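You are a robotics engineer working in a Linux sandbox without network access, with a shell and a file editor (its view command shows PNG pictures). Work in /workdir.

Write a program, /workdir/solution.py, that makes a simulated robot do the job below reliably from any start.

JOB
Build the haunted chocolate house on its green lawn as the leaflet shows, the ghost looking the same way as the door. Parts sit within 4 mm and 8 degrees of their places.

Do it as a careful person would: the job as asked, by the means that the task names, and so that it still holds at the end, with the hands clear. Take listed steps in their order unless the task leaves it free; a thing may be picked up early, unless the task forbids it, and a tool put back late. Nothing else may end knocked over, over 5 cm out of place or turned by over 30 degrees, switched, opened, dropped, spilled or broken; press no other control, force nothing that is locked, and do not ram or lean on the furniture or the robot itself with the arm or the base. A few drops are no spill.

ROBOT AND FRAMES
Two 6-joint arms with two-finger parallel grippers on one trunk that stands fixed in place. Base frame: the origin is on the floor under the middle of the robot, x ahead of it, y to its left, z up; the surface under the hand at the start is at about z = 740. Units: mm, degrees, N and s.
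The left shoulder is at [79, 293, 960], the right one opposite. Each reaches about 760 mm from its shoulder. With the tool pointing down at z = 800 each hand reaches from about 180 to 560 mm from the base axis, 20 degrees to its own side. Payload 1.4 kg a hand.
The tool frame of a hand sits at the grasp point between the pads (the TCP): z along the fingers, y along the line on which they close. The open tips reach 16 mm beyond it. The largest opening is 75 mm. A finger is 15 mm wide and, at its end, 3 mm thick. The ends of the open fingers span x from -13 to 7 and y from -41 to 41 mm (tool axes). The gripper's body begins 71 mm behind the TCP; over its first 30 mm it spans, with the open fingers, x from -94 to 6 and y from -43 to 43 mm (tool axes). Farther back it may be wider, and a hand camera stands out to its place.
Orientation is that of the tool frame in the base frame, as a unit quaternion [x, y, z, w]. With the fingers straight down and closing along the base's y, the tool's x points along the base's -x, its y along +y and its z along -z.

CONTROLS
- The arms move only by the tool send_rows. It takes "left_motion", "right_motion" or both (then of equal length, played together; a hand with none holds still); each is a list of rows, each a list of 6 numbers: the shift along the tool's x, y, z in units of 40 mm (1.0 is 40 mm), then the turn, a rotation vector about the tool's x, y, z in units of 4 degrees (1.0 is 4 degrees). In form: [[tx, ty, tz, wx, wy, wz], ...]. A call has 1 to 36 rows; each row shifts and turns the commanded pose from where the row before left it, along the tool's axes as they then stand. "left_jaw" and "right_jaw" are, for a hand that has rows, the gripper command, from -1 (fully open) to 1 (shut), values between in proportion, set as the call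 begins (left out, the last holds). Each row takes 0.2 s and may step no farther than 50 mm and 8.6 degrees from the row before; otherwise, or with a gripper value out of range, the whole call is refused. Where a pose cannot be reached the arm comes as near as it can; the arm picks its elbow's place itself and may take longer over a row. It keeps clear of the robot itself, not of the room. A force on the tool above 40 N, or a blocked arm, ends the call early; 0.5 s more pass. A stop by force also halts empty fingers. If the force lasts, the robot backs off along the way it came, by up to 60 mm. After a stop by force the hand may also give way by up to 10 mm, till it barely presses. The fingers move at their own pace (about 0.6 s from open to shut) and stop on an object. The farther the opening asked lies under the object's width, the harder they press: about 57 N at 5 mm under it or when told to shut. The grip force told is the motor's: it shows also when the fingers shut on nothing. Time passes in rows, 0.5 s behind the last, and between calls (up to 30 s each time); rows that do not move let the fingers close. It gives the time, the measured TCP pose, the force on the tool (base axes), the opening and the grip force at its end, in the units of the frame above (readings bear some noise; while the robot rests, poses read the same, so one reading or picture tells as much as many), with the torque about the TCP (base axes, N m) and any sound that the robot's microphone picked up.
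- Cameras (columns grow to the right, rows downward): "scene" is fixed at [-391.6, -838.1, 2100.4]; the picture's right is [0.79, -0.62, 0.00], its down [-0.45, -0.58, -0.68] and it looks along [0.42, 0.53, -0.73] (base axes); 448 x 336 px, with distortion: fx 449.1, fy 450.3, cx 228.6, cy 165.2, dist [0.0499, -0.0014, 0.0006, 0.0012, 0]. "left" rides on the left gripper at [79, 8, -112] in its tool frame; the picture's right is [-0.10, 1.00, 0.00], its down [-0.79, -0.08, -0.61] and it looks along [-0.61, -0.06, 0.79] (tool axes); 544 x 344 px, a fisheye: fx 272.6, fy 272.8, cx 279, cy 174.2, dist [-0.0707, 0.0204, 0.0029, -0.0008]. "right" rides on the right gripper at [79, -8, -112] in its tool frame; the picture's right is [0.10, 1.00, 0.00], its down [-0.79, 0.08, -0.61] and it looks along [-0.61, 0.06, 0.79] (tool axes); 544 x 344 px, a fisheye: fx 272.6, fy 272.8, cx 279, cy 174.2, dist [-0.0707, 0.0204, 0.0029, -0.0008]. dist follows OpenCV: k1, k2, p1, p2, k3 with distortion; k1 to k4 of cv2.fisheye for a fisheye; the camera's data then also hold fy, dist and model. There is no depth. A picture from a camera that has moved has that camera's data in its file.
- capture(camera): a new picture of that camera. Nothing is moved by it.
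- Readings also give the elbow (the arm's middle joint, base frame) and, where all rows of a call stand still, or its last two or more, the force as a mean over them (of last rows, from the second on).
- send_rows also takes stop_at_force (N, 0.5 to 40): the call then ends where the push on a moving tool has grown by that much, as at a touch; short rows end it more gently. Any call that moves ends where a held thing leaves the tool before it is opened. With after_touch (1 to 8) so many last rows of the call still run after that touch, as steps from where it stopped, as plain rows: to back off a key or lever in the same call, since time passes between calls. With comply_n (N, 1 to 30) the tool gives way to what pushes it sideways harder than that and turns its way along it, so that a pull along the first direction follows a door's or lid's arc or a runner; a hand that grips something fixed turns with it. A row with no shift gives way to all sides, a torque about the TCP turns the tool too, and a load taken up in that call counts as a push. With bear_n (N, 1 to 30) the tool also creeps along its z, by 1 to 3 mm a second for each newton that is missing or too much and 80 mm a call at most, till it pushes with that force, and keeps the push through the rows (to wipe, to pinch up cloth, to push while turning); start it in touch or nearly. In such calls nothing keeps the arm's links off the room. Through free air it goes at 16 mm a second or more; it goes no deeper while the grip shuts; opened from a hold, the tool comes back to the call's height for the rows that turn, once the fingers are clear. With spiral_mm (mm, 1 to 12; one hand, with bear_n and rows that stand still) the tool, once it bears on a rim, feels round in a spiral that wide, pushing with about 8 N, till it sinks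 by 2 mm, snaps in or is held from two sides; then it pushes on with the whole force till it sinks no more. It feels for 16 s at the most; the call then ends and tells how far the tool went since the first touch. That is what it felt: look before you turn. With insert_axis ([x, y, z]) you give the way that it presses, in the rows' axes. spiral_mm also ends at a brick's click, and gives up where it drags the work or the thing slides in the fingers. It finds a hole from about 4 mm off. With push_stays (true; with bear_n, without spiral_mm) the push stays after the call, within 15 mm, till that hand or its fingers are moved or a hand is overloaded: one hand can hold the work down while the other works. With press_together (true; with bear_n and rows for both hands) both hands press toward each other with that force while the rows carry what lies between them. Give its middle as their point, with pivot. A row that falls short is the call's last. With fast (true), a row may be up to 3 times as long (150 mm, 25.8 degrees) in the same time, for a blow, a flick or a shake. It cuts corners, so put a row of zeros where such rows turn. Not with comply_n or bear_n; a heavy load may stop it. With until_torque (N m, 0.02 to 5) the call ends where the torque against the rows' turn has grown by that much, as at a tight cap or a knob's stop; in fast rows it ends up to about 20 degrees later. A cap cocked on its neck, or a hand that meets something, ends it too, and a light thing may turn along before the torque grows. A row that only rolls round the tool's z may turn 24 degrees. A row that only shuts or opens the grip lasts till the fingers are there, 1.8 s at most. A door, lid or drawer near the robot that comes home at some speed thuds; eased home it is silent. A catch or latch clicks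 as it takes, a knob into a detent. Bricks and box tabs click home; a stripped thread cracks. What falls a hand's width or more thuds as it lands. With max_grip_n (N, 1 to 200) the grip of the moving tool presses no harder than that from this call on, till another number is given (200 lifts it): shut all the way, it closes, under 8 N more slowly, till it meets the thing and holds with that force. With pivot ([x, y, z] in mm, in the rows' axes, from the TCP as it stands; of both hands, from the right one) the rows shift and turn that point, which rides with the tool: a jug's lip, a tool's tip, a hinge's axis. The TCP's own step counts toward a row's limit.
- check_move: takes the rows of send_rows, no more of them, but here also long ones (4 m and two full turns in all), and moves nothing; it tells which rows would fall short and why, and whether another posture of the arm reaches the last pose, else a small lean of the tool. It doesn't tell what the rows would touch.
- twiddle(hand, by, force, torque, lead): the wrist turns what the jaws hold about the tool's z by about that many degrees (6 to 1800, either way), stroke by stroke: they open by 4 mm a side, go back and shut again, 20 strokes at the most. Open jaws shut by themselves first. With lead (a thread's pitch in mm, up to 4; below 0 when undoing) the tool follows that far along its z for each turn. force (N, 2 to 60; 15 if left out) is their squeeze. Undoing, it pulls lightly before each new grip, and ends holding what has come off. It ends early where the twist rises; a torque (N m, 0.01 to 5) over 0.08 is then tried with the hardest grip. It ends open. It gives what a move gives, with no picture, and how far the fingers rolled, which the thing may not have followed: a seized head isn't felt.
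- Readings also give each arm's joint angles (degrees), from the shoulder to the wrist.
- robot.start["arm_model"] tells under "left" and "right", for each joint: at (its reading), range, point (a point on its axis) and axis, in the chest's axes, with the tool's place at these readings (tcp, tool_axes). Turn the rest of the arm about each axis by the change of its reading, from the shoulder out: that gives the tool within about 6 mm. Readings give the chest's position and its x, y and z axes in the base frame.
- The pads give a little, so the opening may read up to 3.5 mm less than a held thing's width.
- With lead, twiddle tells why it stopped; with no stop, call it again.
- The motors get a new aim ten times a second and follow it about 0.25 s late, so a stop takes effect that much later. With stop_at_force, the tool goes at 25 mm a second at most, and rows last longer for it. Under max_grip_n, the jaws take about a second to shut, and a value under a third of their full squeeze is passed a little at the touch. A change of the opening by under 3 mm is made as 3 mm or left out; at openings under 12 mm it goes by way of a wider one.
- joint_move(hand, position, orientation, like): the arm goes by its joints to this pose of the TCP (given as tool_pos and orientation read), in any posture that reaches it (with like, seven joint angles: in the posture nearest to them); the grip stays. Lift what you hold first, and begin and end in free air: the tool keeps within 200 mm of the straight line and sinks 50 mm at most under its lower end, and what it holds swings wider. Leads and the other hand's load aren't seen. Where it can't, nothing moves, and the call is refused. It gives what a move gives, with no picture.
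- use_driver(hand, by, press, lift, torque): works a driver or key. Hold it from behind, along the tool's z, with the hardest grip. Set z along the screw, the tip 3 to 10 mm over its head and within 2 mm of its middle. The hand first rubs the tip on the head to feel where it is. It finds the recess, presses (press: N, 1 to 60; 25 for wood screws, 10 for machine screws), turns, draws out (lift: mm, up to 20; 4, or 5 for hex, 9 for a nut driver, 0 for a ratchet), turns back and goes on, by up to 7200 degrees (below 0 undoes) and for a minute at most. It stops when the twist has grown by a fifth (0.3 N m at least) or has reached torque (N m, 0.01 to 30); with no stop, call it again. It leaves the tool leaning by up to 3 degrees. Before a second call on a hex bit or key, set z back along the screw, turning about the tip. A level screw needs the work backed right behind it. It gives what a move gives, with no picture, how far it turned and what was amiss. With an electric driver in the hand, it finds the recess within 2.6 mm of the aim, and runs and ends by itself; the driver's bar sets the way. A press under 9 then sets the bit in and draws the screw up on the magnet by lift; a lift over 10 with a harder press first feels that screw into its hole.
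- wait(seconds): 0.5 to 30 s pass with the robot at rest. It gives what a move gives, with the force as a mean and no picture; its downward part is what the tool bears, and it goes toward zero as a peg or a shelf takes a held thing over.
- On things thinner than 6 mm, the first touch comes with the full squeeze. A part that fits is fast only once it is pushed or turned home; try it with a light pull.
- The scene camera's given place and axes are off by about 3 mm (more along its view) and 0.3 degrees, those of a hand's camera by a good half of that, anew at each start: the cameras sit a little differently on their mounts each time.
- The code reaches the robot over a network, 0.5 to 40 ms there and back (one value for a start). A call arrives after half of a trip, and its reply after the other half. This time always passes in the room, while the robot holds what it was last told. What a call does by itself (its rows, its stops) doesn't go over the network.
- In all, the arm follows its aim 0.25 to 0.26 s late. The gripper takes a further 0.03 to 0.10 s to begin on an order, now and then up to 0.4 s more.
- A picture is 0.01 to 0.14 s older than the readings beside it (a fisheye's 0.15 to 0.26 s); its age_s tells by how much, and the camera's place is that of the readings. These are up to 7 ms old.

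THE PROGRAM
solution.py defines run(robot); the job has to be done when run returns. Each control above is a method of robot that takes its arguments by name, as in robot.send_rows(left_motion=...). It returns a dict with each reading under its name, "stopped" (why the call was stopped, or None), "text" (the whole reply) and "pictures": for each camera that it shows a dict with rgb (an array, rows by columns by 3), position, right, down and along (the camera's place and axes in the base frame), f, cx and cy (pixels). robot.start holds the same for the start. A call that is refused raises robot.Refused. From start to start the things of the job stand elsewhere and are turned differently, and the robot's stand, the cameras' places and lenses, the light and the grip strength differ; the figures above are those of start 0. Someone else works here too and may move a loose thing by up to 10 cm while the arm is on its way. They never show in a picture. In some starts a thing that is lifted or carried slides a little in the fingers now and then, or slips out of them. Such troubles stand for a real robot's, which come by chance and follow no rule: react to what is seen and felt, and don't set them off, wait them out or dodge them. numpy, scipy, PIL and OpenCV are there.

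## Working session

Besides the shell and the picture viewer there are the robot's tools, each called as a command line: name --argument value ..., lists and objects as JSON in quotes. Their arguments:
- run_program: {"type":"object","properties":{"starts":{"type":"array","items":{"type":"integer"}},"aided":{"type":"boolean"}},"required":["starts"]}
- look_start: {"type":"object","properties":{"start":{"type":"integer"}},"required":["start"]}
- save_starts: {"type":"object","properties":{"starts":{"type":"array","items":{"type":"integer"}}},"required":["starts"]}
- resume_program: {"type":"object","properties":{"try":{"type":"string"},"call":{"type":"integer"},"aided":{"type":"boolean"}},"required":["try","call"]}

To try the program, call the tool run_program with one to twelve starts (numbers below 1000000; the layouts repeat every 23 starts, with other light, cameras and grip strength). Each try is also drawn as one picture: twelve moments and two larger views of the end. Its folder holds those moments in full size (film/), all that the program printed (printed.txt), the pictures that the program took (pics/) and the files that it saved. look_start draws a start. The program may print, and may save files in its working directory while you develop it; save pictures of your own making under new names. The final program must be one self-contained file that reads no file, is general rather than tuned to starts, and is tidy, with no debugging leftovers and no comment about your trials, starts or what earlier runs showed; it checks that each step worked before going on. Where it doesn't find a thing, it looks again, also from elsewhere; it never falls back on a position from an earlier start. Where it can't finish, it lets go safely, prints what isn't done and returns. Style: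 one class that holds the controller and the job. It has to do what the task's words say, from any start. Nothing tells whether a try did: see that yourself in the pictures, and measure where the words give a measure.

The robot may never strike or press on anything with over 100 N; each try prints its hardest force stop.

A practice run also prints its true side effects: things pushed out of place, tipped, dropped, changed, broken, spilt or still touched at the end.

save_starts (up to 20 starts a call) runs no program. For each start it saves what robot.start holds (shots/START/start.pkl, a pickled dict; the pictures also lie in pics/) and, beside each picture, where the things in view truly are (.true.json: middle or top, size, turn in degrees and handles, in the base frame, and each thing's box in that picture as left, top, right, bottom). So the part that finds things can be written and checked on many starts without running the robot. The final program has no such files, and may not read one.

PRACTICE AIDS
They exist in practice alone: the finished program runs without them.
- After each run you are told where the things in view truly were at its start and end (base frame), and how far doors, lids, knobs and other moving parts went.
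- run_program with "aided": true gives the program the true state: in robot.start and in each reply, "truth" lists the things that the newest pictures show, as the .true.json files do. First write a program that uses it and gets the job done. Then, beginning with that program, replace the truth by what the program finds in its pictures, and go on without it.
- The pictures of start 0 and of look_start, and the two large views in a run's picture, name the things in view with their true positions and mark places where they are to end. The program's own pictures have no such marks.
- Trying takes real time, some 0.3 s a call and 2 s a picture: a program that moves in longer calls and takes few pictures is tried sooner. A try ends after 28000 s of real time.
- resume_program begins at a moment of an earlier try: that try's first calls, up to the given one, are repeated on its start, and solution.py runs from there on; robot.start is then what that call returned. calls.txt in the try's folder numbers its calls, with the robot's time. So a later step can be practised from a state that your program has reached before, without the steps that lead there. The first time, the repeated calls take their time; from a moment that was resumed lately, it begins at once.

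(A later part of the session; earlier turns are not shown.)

```bash
cd /workdir && cat t2.py && cat reach.py && cat t5.py && cat montage.py && ls v | head -100 && python -c "
import json;print(json.dumps(json.load(open('shots/0/pics/000_scene.true.json')),indent=0)[:2500])" | tr '\n' ' '; which gcc cc g++ clang tcc; python -c "import numba" ; python -c "import mujoco"
```

```text
import pickle,cv2,numpy as np,sys
from cam import *
from scipy.optimize import least_squares
from scipy.ndimage import map_coordinates,gaussian_filter1d
from montage import mont
np.set_printoptions(precision=2,suppress=True,linewidth=200)
L=pickle.load(open('runs/006_start19/log.pkl','rb'))
Tl=pose(rz(-84),[455,56,740])
G=dict(gx=128,gy=88,hx=-28,hy=21,gab=42,gl=42,sw=4.7,sx=52,sl=28,t1=-99,t2=-57,ty=-63,tl=14,ghx=88,ghy=-50,ghr=15,px=26,py=-58,pr=12,twx=80,twy=32,twr=21,pz=6)
def rect(cx,cy,a,b,z,sgn,na,nb):
    P=[];N=[]
    for t in (np.arange(na)+.5)/na*2-1:
        for s in(-1,1): P.append((cx+t*(a-1.5),cy+s*b,z));N.append((0,s*sgn,0))
    for t in (np.arange(nb)+.5)/nb*2-1:
        for s in(-1,1): P.append((cx+s*a,cy+t*(b-1.5),z));N.append((s*sgn,0,0))
    return P,N
def circ(cx,cy,r,z):
    a=np.arange(16)*np.pi/8
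    return [(cx+r*np.cos(t),cy+r*np.sin(t),z) for t in a],[(-np.cos(t),-np.sin(t),0) for t in a]
def model(g):
    parts=[rect(0,0,g['gx'],g['gy'],16,1,24,16),rect(g['hx'],g['hy']-g['gab'],g['gl'],g['sw'],16,-1,10,2),rect(g['hx'],g['hy']+g['gab'],g['gl'],g['sw'],16,-1,10,2),
      rect(g['hx']-g['sx'],g['hy'],g['sw'],g['sl'],16,-1,2,8),rect(g['hx']+g['sx'],g['hy'],g['sw'],g['sl'],16,-1,2,8),rect(g['t1'],g['ty'],g['tl'],g['sw'],16,-1,4,2),rect(g['t2'],g['ty'],g['tl'],g['sw'],16,-1,4,2),
      circ(g['ghx'],g['ghy'],g['ghr'],16),circ(g['px'],g['py'],g['pr'],16),circ(g['twx'],g['twy'],g['twr'],16)]
    P=np.array(sum([p[0] for p in parts],[]),float);N=np.array(sum([p[1] for p in parts],[]),float)
    p,n=rect(0,0,140,100,g['pz'],1,20,14)
    kind=np.r_[np.zeros(len(P),int),np.ones(len(p),int)]
    return np.r_[P,p],np.r_[N,n],kind
def measure(p,C,P,N,kind,rng):
    im=p['rgb'].astype(np.float32)
    S=[im[...,1]-0.88*im[...,0], im[...,2]-0.75*im[...,0]]
    T=np.cross(N,[0,0,1.]);u=proj(p,P,C);t=proj(p,P+T*.1,C)-u;n=np.c_[-t[:,1],t[:,0]];n/=np.linalg.norm(n,axis=1)[:,None]
    n*=np.sign(((proj(p,P+N*.1,C)-u)*n).sum(1))[:,None]
    s=np.arange(-rng-2,rng+2.01,.25)
    q=u[:,None]+s[None,:,None]*n[:,None];tt=np.c_[-n[:,1],n[:,0]][:,None]
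    prof=[sum(map_coordinates(a,[(q+k*tt)[...,1],(q+k*tt)[...,0]],order=1) for k in(-1,0,1))/3 for a in S]
    prof=np.where(kind[:,None]==0,prof[0],prof[1])
    g=-gaussian_filter1d(prof,3,axis=1,order=1)*4
    g[:,:8]=0;g[:,-8:]=0
    i=g.argmax(1);a=np.arange(len(i));y0,y1,y2=g[a,i-1],g[a,i],g[a,i+1]
    off=s[i]+.25*.5*(y0-y2)/(y0-2*y1+y2-1e-9)
    ok=(y1>6)&(u[:,0]>4)&(u[:,0]<540)&(u[:,1]>4)&(u[:,1]<340)&(np.abs(off)<rng-.3)
    ok&=~((u[:,1]>120)&(u[:,0]>90)&(u[:,0]<460)&((np.abs(u[:,0]-280)>55)|(u[:,1]>250)))
    facing=((C[:3,3]-P)*N).sum(1)>0
    return u+off[:,None]*n,n,ok,facing
if __name__=='__main__':
  idx=list(range(16))+list(range(26,36))
  Cs={}
  P,N,kind=model(G)
  for i in idx:
    p=L[i]['pic'];C0=inv(Tl)@campose(p)
    im=p['rgb'].astype(np.float32);M=cv2.GaussianBlur(((im[...,1]-0.88*im[...,0])>20).astype(np.float32),(0,0),1.5)
    k0=kind==0
    best=None
    for ax in np.arange(-6,6.1,.75):
      for ay in np.arange(-6,6.1,.75):
        C=C0@twist([0,0,0,ax,ay,0]);a=proj(p,P[k0]-N[k0]*4,C);b=proj(p,P[k0]+N[k0]*4,C)
        sc=(map_coordinates(M,a.T[::-1],order=0)-map_coordinates(M,b.T[::-1],order=0)).sum()
        if best is None or sc>best[0]: best=(sc,C)
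    C=best[1]
    for rng in (10,8,5,3,2):
        m,n,ok,fc=measure(p,C,P,N,kind,rng);ok&=k0
        r=least_squares(lambda x:((proj(p,P[ok],C@twist(x))-m[ok])*n[ok]).sum(1),np.zeros(6),loss='cauchy',f_scale=rng/4)
        C=C@twist(r.x)
    Cs[i]=C
  keys=list(G)
  for it in range(4):
    P,N,kind=model(G);Ms={}
    for i in idx:
        m,n,ok,fc=measure(L[i]['pic'],Cs[i],P,N,kind,3 if it<2 else 2);Ms[i]=(m,n,ok&(~fc|(kind==0)),np.where(fc,.2,1))
    def res(x):
        g=dict(zip(keys,x[:len(keys)]));P=model(g)[0];o=[]
        for j,i in enumerate(idx):
            m,n,ok,w=Ms[i];o.append(((proj(L[i]['pic'],P[ok],Cs[i]@twist(x[len(keys)+6*j:][:6]))-m[ok])*n[ok]).sum(1)*w[ok])
        return np.concatenate(o)
    r=least_squares(res,np.r_[[G[k] for k in keys],np.zeros(6*len(idx))],loss='cauchy',f_scale=.4,max_nfev=8)
    G=dict(zip(keys,r.x));
    for j,i in enumerate(idx): Cs[i]=Cs[i]@twist(r.x[len(keys)+6*j:][:6])
    print({k:round(float(v),2) for k,v in G.items()},np.median(np.abs(r.fun)),len(r.fun))
  for i in idx:
    l=L[i];h=l['cam'];Tr=pose(Rot.from_quat(l['read'][h+'_orientation']).as_matrix(),l['read'][h+'_tool_pos'])
    Tt=Tl@Cs[i]@inv(campose(l['pic']))@Tr
    print(i,h,np.delete(l['read'][h+'_joint angles'],2),'tool',untwist(inv(Tr)@Tt),'base',Tt[:3,3]-Tr[:3,3],np.degrees(Rot.from_matrix(Tt[:3,:3]@Tr[:3,:3].T).as_rotvec()), 'dq',ik(h,Tt)-ik(h,Tr))
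  pickle.dump((G,Cs),open('lawnfit.pkl','wb'))
from kin import *
from truth import truth
import itertools
def okq(h,T,m=2):
    q=ik(h,T); return q is not None and (q>LO+m).all() and (q<HI-m).all() and q[2]>22
slots={'side wall':[(-76,22,90),(26,22,90)],'moon gable':[(-25,63,0)],'door gable':[(-25,-19,0)],'tombstone':[(-96,-60,0),(-54,-60,0)],'purple roof':[(-25,22,0)],'round tower':[(80,32,0)],'purple spire':[(80,32,0)],'chocolate ghost':[(88,-48,0)],'chocolate pumpkin':[(28,-56,0)]}
gz={'side wall':48,'moon gable':98,'door gable':98,'tombstone':30,'purple roof':80,'round tower':100,'purple spire':15,'chocolate ghost':30,'chocolate pumpkin':25}
for s in range(23):
    T=truth(s);lw=[t for t in T if t['name']=='chocolate lawn'][0];Tl=pose(rz(lw['yaw']),lw['centre'][:2]+[740]);out=''
    for n in slots:
      for t in [t for t in T if t['name']==n][:1]:
        A=pose(rz(t['yaw']),t['centre'][:2]+[t['foot_top_z'][0]])
        res=[]
        for x,y,a in slots[n]:
            z={'purple roof':70,'purple spire':115}.get(n,6)
            syms=[0] if n in('door gable','chocolate ghost','moon gable') else [0,180] if n in('side wall','tombstone','purple roof') else range(0,360,15)
            ys=[0,180] if 'gable' in n or n=='side wall' else [0,90,180,270] if n in('tombstone','purple roof') else range(0,360,15)
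            best={}
            pk=set();pl=set()
            for h in SIDE:
                for lean in sorted(range(-60,61,5),key=abs):
                    Gs=[pose(rz(y_)@ry(lean)@DOWN,[0,0,gz[n]]) for y_ in ys]
                    up=pose(np.eye(3),[0,0,25])
                    P=[okq(h,A@G) and okq(h,up@A@G) for G in Gs]
                    B=Tl@pose(rz(a),[x,y,z]);Q=[okq(h,B@G) and okq(h,up@B@G) for G in Gs]
                    if any(P): pk.add(h[0])
                    if any(Q): pl.add(h[0])
                    if (any(P) and any(Q)) if len(syms)>2 else any(P[i] and Q[(i+(len(ys)//2 if sy else 0))%len(ys)] for i in range(len(ys)) for sy in syms):
                        best[h]=lean;break
            res.append(min(((abs(v),k[0]+str(v)) for k,v in best.items()))[1] if best else '['+''.join(sorted(pk))+'>'+''.join(sorted(pl))+']')
        out+=f'{n.split()[-1 if "gable" not in n else 0][:4]} '+'%-8s'%','.join(res)+' '
    print('%2d'%s,out)
import pickle,cv2,numpy as np
from cam import *
from montage import mont
exec(open('base.py').read());exec(open('e3.py').read())
L=pickle.load(open('runs/007_start19/log.pkl','rb'))
def readT(l,h): return pose(Rot.from_quat(l['read'][h+'_orientation']).as_matrix(),l['read'][h+'_tool_pos'])
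def trueT(l,h): return fk(h,ik(h,readT(l,h))+OFF[h][0])@pose(np.eye(3),CAMT[h][:3,:3]@OFF[h][1])
def plane(i,ax,x0,x1,z0,z1,res,off=0,g=.55):
    l=L[i];h=l['cam'];o='left' if h=='right' else 'right'
    C=trueT(l,h)@inv(readT(l,h))@campose(l['pic']);T=trueT(l,o)
    O=np.zeros(3);O[ax]=x0;O[1-ax]=off;O[2]=z0
    im=rectify(l['pic'],(T@[*O,1])[:3],T[:3,ax],T[:3,2],x1-x0,z1-z0,res,C)
    im=(255*(im/255.)**g).astype(np.uint8)
    for v in range(x0,x1,10):
        for w in range(z0,z1,10):
            cv2.circle(im,(int((v-x0)/res),int((w-z0)/res)),2 if v%50==0 and w%50==0 else 0,(0,0,255) if v==0 or w==0 else (255,255,0),-1)
    cv2.putText(im,str(i),(5,20),0,.7,(0,255,255),2)
    return im
if __name__=='__main__':
    cv2.imwrite('v/m.png',mont([plane(2,0,-130,120,-240,40,.45),plane(1,1,-120,120,-240,40,.45,-10),plane(7,1,-120,120,-240,40,.45,-10)],3))
    print([(i,l['cam'],l['read']['left_finger_gap'],l['read']['right_finger_gap']) for i,l in enumerate(L) if i>12 and ((l['cam']=='left' and i<48) or (l['cam']=='right' and i>48))])
import sys,pickle,numpy as np,cv2
def mont(ims,cols,scale=1):
    ims=[cv2.resize(i,None,fx=scale,fy=scale,interpolation=cv2.INTER_CUBIC) for i in ims]
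    h=max(i.shape[0] for i in ims);w=max(i.shape[1] for i in ims)
    rows=(len(ims)+cols-1)//cols
    o=np.zeros((rows*h,cols*w,3),np.uint8)
    for k,i in enumerate(ims):
        o[k//cols*h:k//cols*h+i.shape[0],k%cols*w:k%cols*w+i.shape[1]]=i
    return o
if __name__=='__main__':
    for name,r in (('a',range(0,12)),('b',range(12,23))):
        ims=[]
        for s in r:
            try: d=pickle.load(open(f'shots/{s}/start.pkl','rb'))
            except Exception as e: print(e);continue
            im=d['pictures']['scene']['rgb'][:,:,::-1].copy()
            cv2.putText(im,str(s),(5,20),0,0.7,(0,255,255),2)
            ims.append(im)
        if ims: cv2.imwrite(f'v/scene_{name}.png',mont(ims,4))
m.png
m2.png
scene_a.png
scene_b.png
{ "time_s": 0.0, "things": [ { "name": "chocolate lawn", "centre": [ 433.0, 119.0, 748.0 ], "size": [ 280.0, 200.0, 16.0 ], "yaw": -121.0, "tilt": 0, "foot_top_z": [ 740.0, 756.0 ], "box": [ 217, 139, 275, 191 ] }, { "name": "moon gable", "centre": [ 501.0, 379.0, 807.0 ], "size": [ 110.0, 8.0, 118.0 ], "yaw": -111.0, "tilt": 0, "foot_top_z": [ 748.0, 866.0 ], "box": [ 216, 112, 224, 127 ] }, { "name": "door gable", "centre": [ 456.0, 396.0, 807.0 ], "size": [ 110.0, 11.0, 118.0 ], "yaw": -111.0, "tilt": 0, "foot_top_z": [ 748.0, 866.0 ], "box": [ 205, 105, 214, 130 ] }, { "name": "purple roof", "centre": [ 495.0, -170.0, 786.0 ], "size": [ 136.0, 112.0, 92.0 ], "yaw": -90.0, "tilt": 0, "foot_top_z": [ 740.0, 832.0 ], "box": [ 282, 182, 328, 218 ] }, { "name": "side wall", "centre": [ 411.0, 413.0, 780.0 ], "size": [ 72.0, 8.0, 64.0 ], "yaw": -111.0, "tilt": 0, "foot_top_z": [ 748.0, 812.0 ], "box": [ 196, 112, 202, 129 ] }, { "name": "side wall", "centre": [ 367.0, 430.0, 780.0 ], "size": [ 72.0, 8.0, 64.0 ], "yaw": -111.0, "tilt": 0, "foot_top_z":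 [ 748.0, 812.0 ], "box": [ 185, 111, 191, 132 ] }, { "name": "round tower", "centre": [ 276.0, -230.0, 799.0 ], "size": [ 40.0, 40.0, 118.0 ], "yaw": 180.0, "tilt": 0, "foot_top_z": [ 740.0, 858.0 ], "box": [ 266, 215, 280, 244 ] }, { "name": "purple spire", "centre": [ 487.0, -298.0, 772.0 ], "size": [ 46.0, 46.0, 65.0 ], "yaw": 147.0, "tilt": 0, "foot_top_z": [ 740.0, 805.0 ], "box": [ 322, 211, 335, 226 ] }, { "name": "tombstone", "centre": [ 332.0, 474.0, 770.0 ], "size": [ 30.0, 8.0, 44.0 ], "yaw": -111.0, "tilt": 0, "foot_top_z": [ 748.0, 792.0 ], "box": [ 175, 118, 178, 127 ] }, { "name": "tombstone", "centre": [ 312.0, 421.0, 770.0 ], "size": [ 30.0, 8.0, 44.0 ], "yaw": -111.0, "tilt": 0, "foot_top_z": [ 748.0, 792.0 ], "box": [ 177, 126, 181, 135 ] }, { "name": "chocolate ghost", "centre": [ 315.0, -90.0, 769.0 ], "size": [ 34.0, 34.0, 58.0 ], "yaw": -75.0, "tilt": 0, "foot_top_z": [ 740.0, 798.0 ], "box": [ 254, 199, 260, 212 ] }, { "name": "chocolate pumpkin", "centre": [ 599.0, -119.0, 763.0 ], "size": [ 40.0, 40.0, 46.0 ], "yaw": -41.0, "tilt": 0, "foot_top_z": [ 740.0, 786.0 ], "box": [ 311, 170, 320, 181 ] }, { "name": "slotted block", "centre": [ 411.0, 413.0, 749.0 ], "size": [ 130.0, 230.0, 18.0 ], "yaw": -111.0, "tilt": 0, "foot_top_z": [ 740.0, 758.0 ], "box": [ 171, 113, 228, 141 ] } ] } which: no gcc in (/usr/local/sbin:/usr/local/bin:/usr/sbin:/usr/bin:/sbin:/bin)
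which: no cc in (/usr/local/sbin:/usr/local/bin:/usr/sbin:/usr/bin:/sbin:/bin)
which: no g++ in (/usr/local/sbin:/usr/local/bin:/usr/sbin:/usr/bin:/sbin:/bin)
which: no clang in (/usr/local/sbin:/usr/local/bin:/usr/sbin:/usr/bin:/sbin:/bin)
which: no tcc in (/usr/local/sbin:/usr/local/bin:/usr/sbin:/usr/bin:/sbin:/bin)
Traceback (most recent call last):
  File "<string>", line 1, in <module>
    import numba
ModuleNotFoundError: No module named 'numba'
```

View /workdir/start0/pics/000_scene.png

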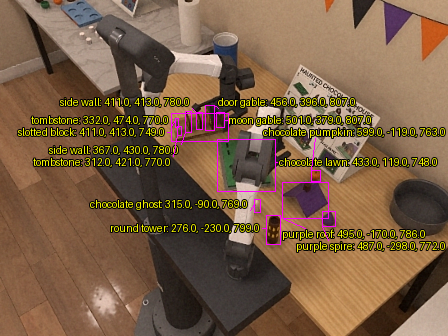

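```bash
cd /workdir && python -c "import mujoco; print(mujoco.__version__)"; python --version; pip list 2>/dev/null | head -60; free -g; nproc
```

```text
3.10.0
Python 3.13.15
               total        used        free      shared  buff/cache   available
Mem:               3           0           3           0           0           3
Swap:              0           0           0
2
```

```bash
cd /workdir && python - <<'E'
import pickle,cv2,numpy as np
from montage import mont
L=pickle.load(open('runs/007_start19/log.pkl','rb'))
print([(i,l['cam']) for i,l in enumerate(L)])
ims=[]
for i in (12,14,16,20,24,28,34,40,50,56,62,70):
    im=L[i]['pic']['rgb'][:,:,::-1].copy();cv2.putText(im,str(i),(5,20),0,.7,(0,255,255),2);ims.append(im)
cv2.imwrite('v/m.png',mont(ims,3))
E
```

```text
[(0, 'left'), (1, 'left'), (2, 'left'), (3, 'left'), (4, 'right'), (5, 'left'), (6, 'left'), (7, 'left'), (8, 'right'), (9, 'right'), (10, 'right'), (11, 'right'), (12, 'right'), (13, 'right'), (14, 'right'), (15, 'right'), (16, 'right'), (17, 'left'), (18, 'left'), (19, 'right'), (20, 'right'), (21, 'right'), (22, 'right'), (23, 'right'), (24, 'left'), (25, 'left'), (26, 'right'), (27, 'right'), (28, 'right'), (29, 'right'), (30, 'right'), (31, 'left'), (32, 'left'), (33, 'right'), (34, 'right'), (35, 'right'), (36, 'right'), (37, 'right'), (38, 'left'), (39, 'left'), (40, 'right'), (41, 'right'), (42, 'right'), (43, 'right'), (44, 'right'), (45, 'left'), (46, 'left'), (47, 'right'), (48, 'left'), (49, 'left'), (50, 'left'), (51, 'left'), (52, 'right'), (53, 'right'), (54, 'right'), (55, 'left'), (56, 'left'), (57, 'left'), (58, 'left'), (59, 'left'), (60, 'left'), (61, 'right'), (62, 'right'), (63, 'right'), (64, 'left'), (65, 'left'), (66, 'left'), (67, 'left'), (68, 'left'), (69, 'left'),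 (70, 'right'), (71, 'right'), (72, 'right'), (73, 'left'), (74, 'left')]
```

View /workdir/v/m.png

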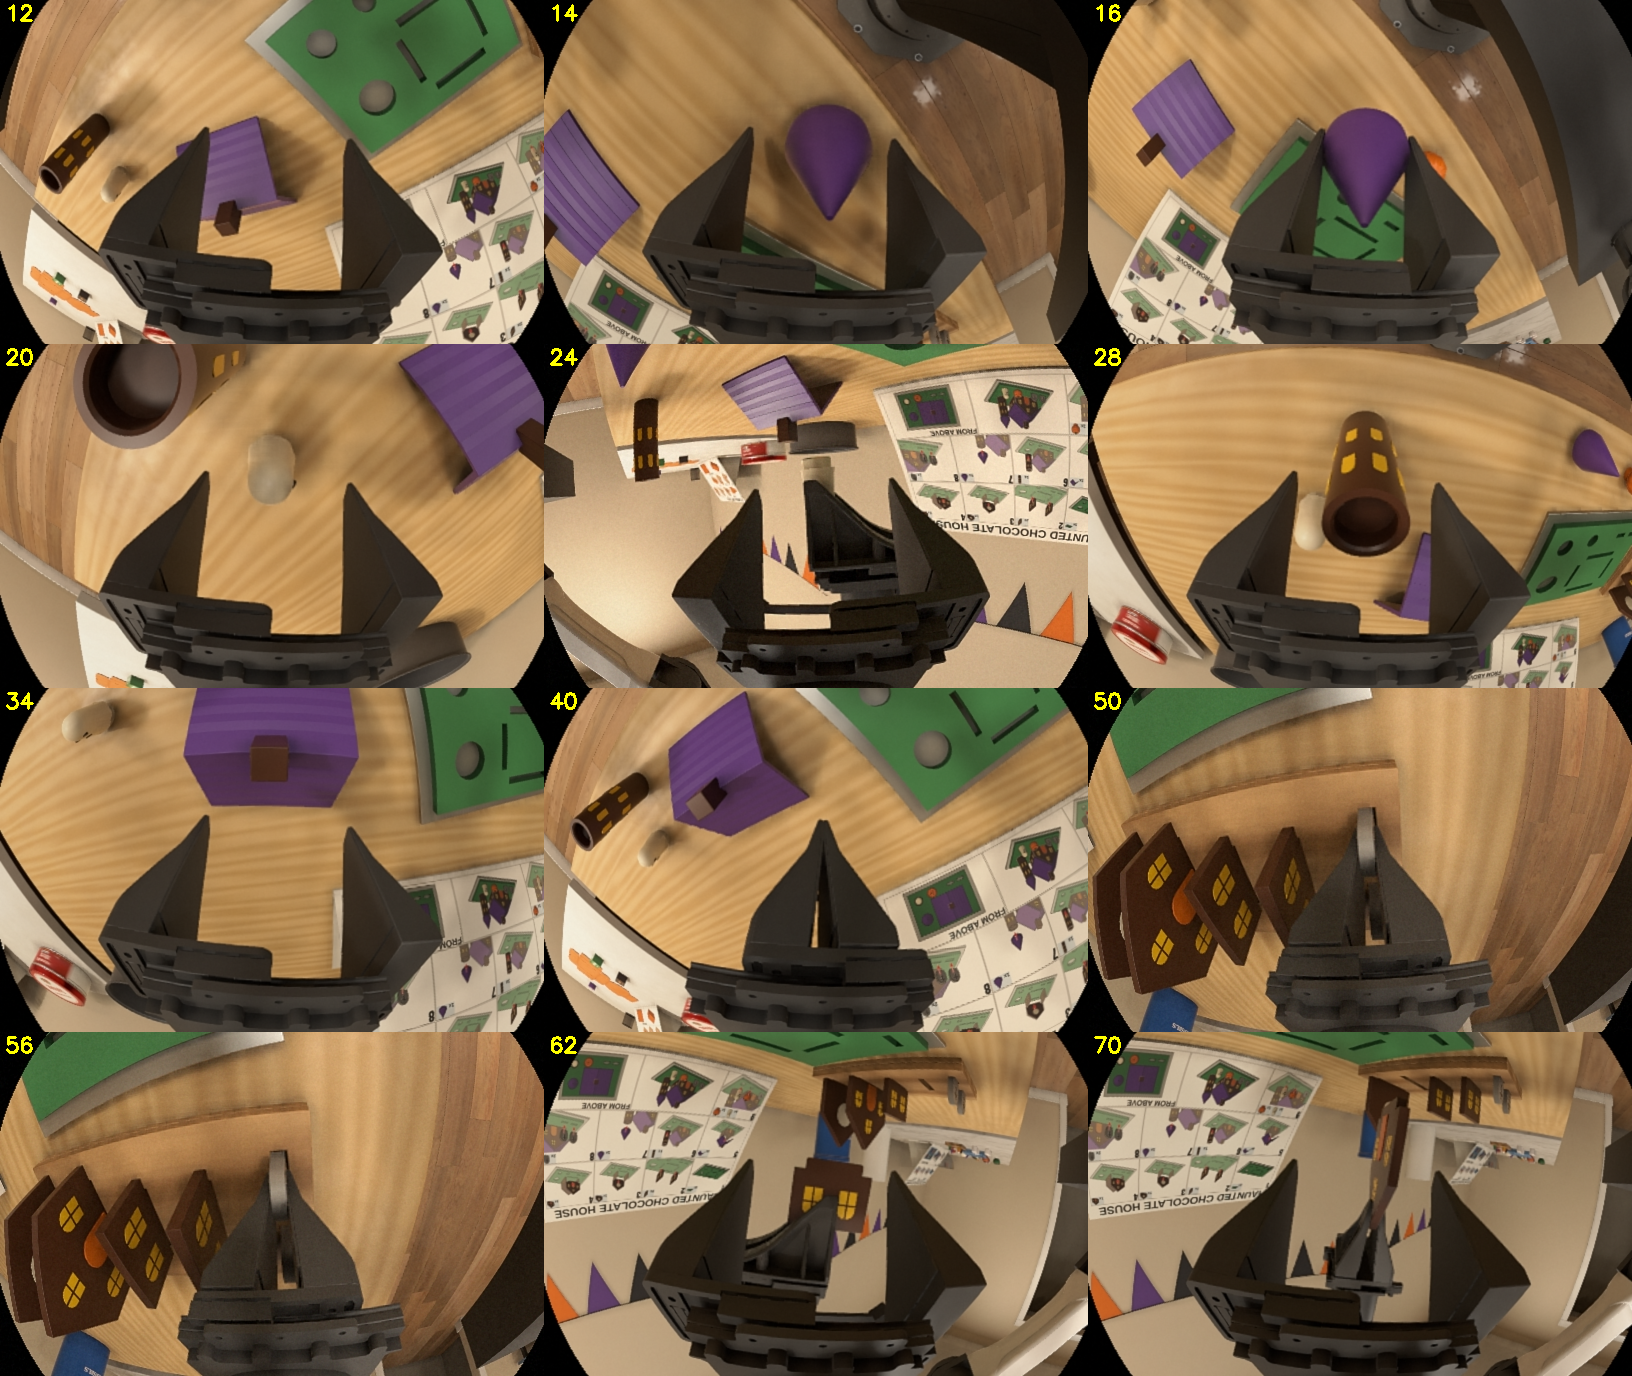

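```bash
mkdir -p /workdir/src && cd /workdir && cat > src/p1.py <<'E'
"""Builds the haunted chocolate house on its lawn.

The hand cameras match outlines of the parts' models to their pictures. One Kalman filter
keeps the places of all things together with the errors of both arms, so that a held part
and its hole are known relative to each other. Units: mm, degrees, N.
"""
import itertools
from types import SimpleNamespace as Record

import cv2
import numpy as np
from scipy.spatial import ConvexHull
from scipy.spatial.transform import Rotation

# ---------------------------------------------------------------- poses

X, Y, Z = range(3)
TABLE = 740.0
DOWN = np.diag([-1.0, 1.0, -1.0, 1.0])


def turn(axis, degrees):
    angle = np.radians(degrees)
    pose = np.tile(np.eye(4), np.shape(angle) + (1, 1))
    i, j = (axis + 1) % 3, (axis + 2) % 3
    pose[..., i, i] = pose[..., j, j] = np.cos(angle)
    pose[..., j, i] = np.sin(angle)
    pose[..., i, j] = -np.sin(angle)
    return pose


def shift(x=0.0, y=0.0, z=0.0):
    pose = np.eye(4)
    pose[:3, 3] = x, y, z
    return pose


def as_pose(step):
    """The pose made by a shift and a rotation vector (six numbers)."""
    pose = shift(*step[:3])
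    pose[:3, :3] = Rotation.from_rotvec(step[3:], degrees=True).as_matrix()
    return pose


def as_step(pose):
    return np.r_[pose[:3, 3], Rotation.from_matrix(pose[:3, :3]).as_rotvec(degrees=True)]


def between(start, end):
    """The end pose in the start pose's frame."""
    return np.linalg.inv(start) @ end


def apply(pose, points):
    return points @ np.swapaxes(pose[..., :3, :3], -1, -2) + pose[..., None, :3, 3]


def adjoint(pose):
    """Carries a small step from a pose's own frame into the frame that it is given in."""
    matrix = np.zeros((6, 6))
    matrix[:3, :3] = matrix[3:, 3:] = pose[:3, :3]
    matrix[:3, 3:] = np.radians(np.cross(pose[:3, 3], pose[:3, :3].T).T)
    return matrix


def length(vectors):
    return np.linalg.norm(vectors, axis=-1)


def unit(vectors):
    return vectors / (length(vectors)[..., None] + 1e-12)


# ---------------------------------------------------------------- arms

SIDE = {'left': 1.0, 'right': -1.0}
OTHER = {'left': 'right', 'right': 'left'}
LOWER = np.array([-148.0, -88.0, 20.0, -88.0, 2.0, -118.0])
UPPER = np.array([173.0, 118.0, 175.0, 88.0, 178.0, 118.0])
JOINT_AXES = (Z, Y, Y, Y, X, Z)
UPPER_ARM, FOREARM, WRIST = 264.0, (245.0, 60.0), 74.0
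WRIST_TO_TOOL = shift(-44.0, 0.0, -166.3) @ DOWN


def joint_signs(hand):
    return np.array([-SIDE[hand], 1, 1, 1, SIDE[hand], SIDE[hand]])


def arm_frames(hand, joints):
    """The frames of the six joints and of the tool."""
    angles = (np.asarray(joints) - [0, 0, 90, 90, 90, 0]) * joint_signs(hand)
    links = (shift(60, 300 * SIDE[hand], 960), shift(20), shift(z=UPPER_ARM),
             shift(FOREARM[0], 0, FOREARM[1]), shift(z=-WRIST), np.eye(4))
    frames = [np.eye(4)]
    for k, (link, axis) in enumerate(zip(links, JOINT_AXES)):
        frames.append(frames[-1] @ link @ turn(axis, angles[..., k]))
    return frames[1:] + [frames[-1] @ WRIST_TO_TOOL]


def arm_joints(hand, tool):
    """The joint angles for tool poses, elbow up; NaN beyond reach."""
    side = SIDE[hand]
    wrist = tool @ np.linalg.inv(WRIST_TO_TOOL)
    x, y, z = np.moveaxis(wrist[..., :3, 3] - [60, 300 * side, 960], -1, 0)
    heading = np.degrees(np.arctan2(y, x))
    local = turn(Z, -heading) @ wrist
    swing = np.degrees(np.arcsin(np.clip(-local[..., 1, 2], -1, 1)))
    pitch = np.arctan2(local[..., 0, 2], local[..., 2, 2])
    roll = np.degrees(np.arctan2(local[..., 1, 0], local[..., 1, 1]))
    out, up = np.hypot(x, y) - 20 + WRIST * np.sin(pitch), z + WRIST * np.cos(pitch)
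    a, b, c = UPPER_ARM, np.hypot(*FOREARM), np.hypot(out, up)
    with np.errstate(invalid='ignore'):
        shoulder = np.degrees(np.arctan2(out, up) - np.arccos((a * a + c * c - b * b) / (2 * a * c)))
        elbow = np.degrees(np.arccos((c * c - a * a - b * b) / (2 * a * b)) + np.arctan2(*FOREARM[::-1]))
    return np.stack([-side * heading, shoulder, elbow, np.degrees(pitch) - shoulder - elbow + 180,
                     90 + side * swing, side * roll], -1)


def joint_room(joints):
    """Degrees left to the nearest joint limit; negative beyond reach."""
    return np.nan_to_num(np.minimum(joints - LOWER, UPPER - joints).min(-1), nan=-99.0)


# ---------------------------------------------------------------- pictures

# Brightness, red over green and blue over green (logarithms, less the table's): mean and spread.
COLOURS = {
    'table': ((-0.10, 0.00, 0.00), (0.22, 0.035, 0.06)),
    'wood': ((-0.25, 0.09, 0.00), (0.30, 0.04, 0.07)),
    'green': ((-0.65, -0.88, -0.20), (0.25, 0.12, 0.10)),
    'hole': ((-1.35, -0.40, 0.00), (0.45, 0.35, 0.25)),
    'grey': ((-0.45, -0.13, 0.28), (0.40, 0.06, 0.10)),
    'brown': ((-1.25, 0.28, 0.02), (0.35, 0.12, 0.14)),
    'yellow': ((-0.45, 0.05, -0.90), (0.30, 0.08, 0.30)),
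    'orange': ((-0.65, 0.60, -0.60), (0.30, 0.14, 0.30)),
    'purple': ((-0.70, 0.30, 1.20), (0.35, 0.14, 0.25)),
    'cream': ((-0.05, -0.09, 0.17), (0.28, 0.04, 0.07)),
    'paper': ((0.15, -0.16, 0.30), (0.25, 0.04, 0.07)),
    'black': ((-1.20, -0.12, 0.30), (0.45, 0.07, 0.11)),
}
COLOUR = {name: index for index, name in enumerate(COLOURS)}
COLOUR_MEAN, COLOUR_SPREAD = np.array(list(COLOURS.values()), np.float32).transpose(1, 0, 2)
TO_SHADES = np.array([[1 / 3, 1, 0], [1 / 3, -1, -1], [1 / 3, 0, 1]], np.float32)
CONTRAST = np.array([0.25, 0.07, 0.10], np.float32)


def shades(rgb):
    return np.log(rgb + 6.0) @ TO_SHADES


def likeness(shade, colour):
    """From 1 at a colour's mean down to 0 far from it."""
    distance = (((shade - COLOUR_MEAN[colour]) / COLOUR_SPREAD[colour]) ** 2).sum(-1)
    return (1 + distance / 8) ** -5


def bend(lens, angle):
    k, square = lens['dist'], angle * angle
    return 1 + square * (k[0] + square * (k[1] + square * (k[2] + square * k[3])))


def to_pixels(lens, points):
    radius = np.hypot(points[..., 0], points[..., 1]) + 1e-9
    angle = np.minimum(np.arctan2(radius, points[..., 2]), 1.6)
    scale = (angle * bend(lens, angle) / radius)[..., None]
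    return points[..., :2] * scale * (lens['f'], lens['fy']) + (lens['cx'], lens['cy'])


def to_rays(lens, pixels):
    flat = (pixels - (lens['cx'], lens['cy'])) / (lens['f'], lens['fy'])
    angle = radius = length(flat)
    for _ in range(4):
        angle = radius / bend(lens, angle)
    return np.concatenate([unit(flat) * np.sin(angle)[..., None], np.cos(angle)[..., None]], -1)


def sample(image, pixels):
    """An image's values at a table of pixels."""
    return cv2.remap(image, pixels.astype(np.float32), None, cv2.INTER_LINEAR, borderMode=cv2.BORDER_REPLICATE)


# ---------------------------------------------------------------- models of the things

def box(xs, ys, zs):
    return np.array(list(itertools.product(xs, ys, zs)), float)


def plate(outline, front=-4.0, back=4.0, x=0.0):
    """An upright plate from the right half of its outline (x, z)."""
    return np.array([(x + side * u, y, z) for u, z in outline for side in (-1, 1) for y in (front, back)], float)


def lathe(profile, x=0.0, y=0.0, sides=20):
    """A round body from its profile (radius, z)."""
    angles = np.arange(sides) * 2 * np.pi / sides
    grow = 1 + (np.pi / sides) ** 2 / 3
    return np.array([(x + r * grow * np.cos(a), y + r * grow * np.sin(a), z) for r, z in profile for a in angles])


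def arc(radius, z, angles=(0, 22.5, 45, 67.5, 90), height=None):
    return [(radius * np.cos(a), z + (height or radius) * np.sin(a)) for a in np.radians(angles)]


def model(*bodies, marks=()):
    """Joins convex bodies and flat marks on them, each given as (corners, colour)."""
    planes, firsts, edges, faces, owners = [], [], [], [], []
    pieces = list(bodies) + list(marks)
    for index, (corners, _) in enumerate(pieces):
        hull = ConvexHull(corners)
        own, face = np.unique(np.round(hull.equations, 5), axis=0, return_inverse=True)
        face = face.ravel() + len(planes)
        firsts.append(len(planes))
        planes.extend(own)
        for i, k in itertools.product(range(len(face)), range(3)):
            if face[i] < face[hull.neighbors[i, k]]:
                edges.append(corners[np.delete(hull.simplices[i], k)])
                faces.append((face[i], face[hull.neighbors[i, k]]))
                owners.append(index)
    corners = np.vstack([corners for corners, _ in bodies])
    middle = (corners.min(0) + corners.max(0)) / 2
    return Record(planes=np.array(planes), firsts=firsts, edges=np.array(edges), faces=np.array(faces),
                  owners=np.array(owners), colours=np.array([COLOUR[colour] for _, colour in pieces]),
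                  bodies=len(bodies), corners=corners, middle=middle, radius=length(corners - middle).max())


def slot(x, y, size_x, size_y, top):
    return box((x - size_x / 2, x + size_x / 2), (y - size_y / 2, y + size_y / 2), (top - 0.1, top + 0.02)), 'hole'


def socket(x, y, radius):
    return lathe([(radius, 15.9), (radius, 16.02)], x, y), 'hole'


def window(x, sill, top):
    return plate([(9, sill)] + arc(9, top - 9), -4.4, 4.4, x), 'yellow'


def tab(half_width, colour='brown'):
    return plate([(half_width, 0), (half_width, 10)]), colour


def peg(radius, colour, height=10.0):
    return lathe([(radius, 0), (radius, height)]), colour


def roof_slope(side):
    outline = [(0, 58.7), (0, 65.5), (68, 3.7), (64.6, 0)]
    return np.array([(side * x, y, z) for x, z in outline for y in (-56, 56)], float), 'purple'


GABLE = (plate([(55, 10), (55, 68), (0, 118)]), 'brown'), tab(40)
MODELS = {
    'lawn': model(
        (box((-140, 140), (-100, 100), (0, 6)), 'grey'), (box((-125, 125), (-85, 85), (6, 16)), 'green'),
        marks=[slot(-25, 63, 81, 9, 16), slot(-25, -19, 81, 9, 16), slot(-76, 22, 9, 53, 16), slot(26, 22, 9, 53, 16),
               slot(-96, -60, 27, 9, 16), slot(-54, -60, 27, 9, 16),
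               socket(88, -48, 14.5), socket(28, -56, 11.5), socket(80, 32, 20.5)]),
    'block': model(
        (box((-65, 65), (-115, 115), (0, 18)), 'wood'),
        marks=[slot(-28, -96, 27, 9, 18), slot(28, -96, 27, 9, 18), slot(0, -48, 53, 9, 18), slot(0, 0, 53, 9, 18),
               slot(0, 48, 81, 9, 18), slot(0, 96, 81, 9, 18)]),
    'leaflet': model((plate([(210, 0)], -96.5, -94).tolist() + plate([(210, 265)], 94, 96.5), 'paper')) if False else
    model((np.vstack([plate([(210, 0)], -96.5, -94), plate([(210, 265)], 94, 96.5)]), 'paper')),
    'side wall': model((plate([(36, 10), (36, 64)]), 'brown'), tab(26),
                       marks=[window(-16, 25, 52), window(16, 25, 52)]),
    'moon gable': model(*GABLE, marks=[(plate(arc(20, 66, range(-90, 91, 18)), -4.6, 4.6), 'cream')]),
    'door gable': model(*GABLE, marks=[window(-35.5, 31, 56), window(35.5, 31, 56), window(0, 69, 92),
                                       (plate([(13.5, 10.5)] + arc(13.5, 39.5), -7, -4), 'orange')]),
    'tombstone': model((plate([(15, 10)] + arc(15, 29)), 'grey'), tab(13, 'grey')),
    'roof': model(roof_slope(-1), roof_slope(1), (box((-9, 9), (-9, 9), (58.7, 92)), 'brown')),
    'tower': model((lathe([(20, 0), (20, 118)]), 'brown')),
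    'spire': model((lathe([(23, 9), (23, 19), (0.5, 65)]), 'purple'), peg(13.5, 'purple', 9)),
    'ghost': model((lathe([(17, 10), (14.5, 20)]), 'cream'),
                   (lathe([(14.5, 20)] + arc(13, 42, height=16)), 'cream'), peg(14, 'cream')),
    'pumpkin': model((lathe(arc(20, 25, range(-60, 61, 20), height=17.3)), 'orange'), peg(11, 'orange'),
                     (lathe([(2.5, 39), (2.5, 46)], sides=8), 'green')),
}


def gripper_bodies(gap, grow=0.0):
    """The fingers and the gripper's body in the tool frame."""
    sections = ((16, -8, 7, 3), (-15, -27, 9, 6), (-45, -50, 11, 15), (-68, -92, 12, 24))
    bodies = [box((-94 - grow, 14 + grow), (-50 - grow, 50 + grow), (-100, -66 + grow))]
    for side, pair in itertools.product((-1, 1), zip(sections, sections[1:])):
        bodies.append(np.vstack([box((back - grow, front + grow), side * (gap / 2 + np.array([-grow, thick + grow])), [z])
                                 for z, back, front, thick in pair]))
    return bodies
E
sed -i "/if False else/d; s/^    model((np.vstack(\[plate(\[(210, 0)/    'leaflet': model((np.vstack([plate([(210, 0)/" src/p1.py
cat > t8.py <<'E'
exec(open('src/p1.py').read())
import pickle
from montage import mont
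q=np.array([[20,30,70,40,60,50.],[10,20,80,60,100,-30]])
import kin
for h in SIDE:
    T=arm_frames(h,q)[-1];print(np.abs(T[0]-kin.fk(h,q[0])).max(),arm_joints(h,T))
L=pickle.load(open('runs/007_start19/log.pkl','rb'))
print({k:v for k,v in L[12]['pic'].items() if k!='rgb'});print(L[12]['read']['text'])
ims=[]
for i in (12,16,22,40,50,58):
    l=L[i];h=l['cam'];p=l['pic']
    T=shift(*l['read'][h+'_tool_pos']);T[:3,:3]=Rotation.from_quat(l['read'][h+'_orientation']).as_matrix()
    C=shift(*p['position']);C[:3,:3]=np.array([p['right'],p['down'],p['along']]).T
    M=between(C,T)
    im=cv2.resize((255*(p['rgb'][:,:,::-1]/255.)**.6).astype(np.uint8),None,fx=1.5,fy=1.5,interpolation=cv2.INTER_CUBIC)
    m=model(*[(b,'black') for b in gripper_bodies(l['read'][h+'_finger_gap'])])
    for a,b in m.edges:
        u=to_pixels(p,apply(M,np.linspace(a,b,20)))
        cv2.polylines(im,[np.round((u+.5)*1.5-.5).astype(np.int32)],False,(0,255,255),1)
    ims.append(im)
cv2.imwrite('v/m.png',mont(ims,2))
E
python t8.py
```

```text
0.0 [[ 20.  30.  70.  40.  60.  50.]
 [ 10.  20.  80.  60. 100. -30.]]
0.0 [[ 20.  30.  70.  40.  60.  50.]
 [ 10.  20.  80.  60. 100. -30.]]
{'position': array([ 357.1,  -29.9, 1011.6]), 'right': array([ 6.223e-01,  7.828e-01, -6.000e-04]), 'down': array([ 0.6188, -0.4914,  0.6129]), 'along': array([ 0.4794, -0.3819, -0.7901]), 'f': 272.6, 'cx': 279.0, 'cy': 174.2, 'fy': 272.8, 'dist': array([-0.0707,  0.0204,  0.0029, -0.0008]), 'model': 'fisheye', 'age_s': 0.228}
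t: 38.7
left_tool_pos: [345.4, 4.7, 968.7]
left_orientation: [0.329, 0.772, -0.216, 0.5]
left_contact_force: [-0.1, 0.5, 0.4]
left_mean force: [0.06, 0.15, 0.01]
left_wrist_torque: [0.01, 0.01, 0.02]
left_finger_gap: 75.0
left_grip_force: 0.0
left_joint angles: [45.7, -7.7, 0.0, 138.6, -16.8, 89.4, 0.0]
left_elbow: [49.1, 311.1, 1221.9]
right_tool_pos: [419.6, -79.6, 899.1]
right_orientation: [0.375, 0.927, -0.001, 0.0]
right_contact_force: [-0.7, -0.5, -0.1]
right_mean force: [-0.36, -0.15, 0.09]
right_wrist_torque: [0.02, 0.02, -0.01]
right_finger_gap: 75.0
right_grip_force: 0.0
right_joint angles: [25.9, 38.5, 0.0, 71.4, 70.1, 90.0, 69.9]
right_elbow: [226.0, -218.9, 1167.0]
right joints allow a turn about the tool's z of: [40.0, -190.0]
chest position: [0.0, 0.0, 960.0]
chest axes: [[1.0, 0.0, 0.0], [0.0, 1.0, 0.0], [0.0, 0.0, 1.0]]
```

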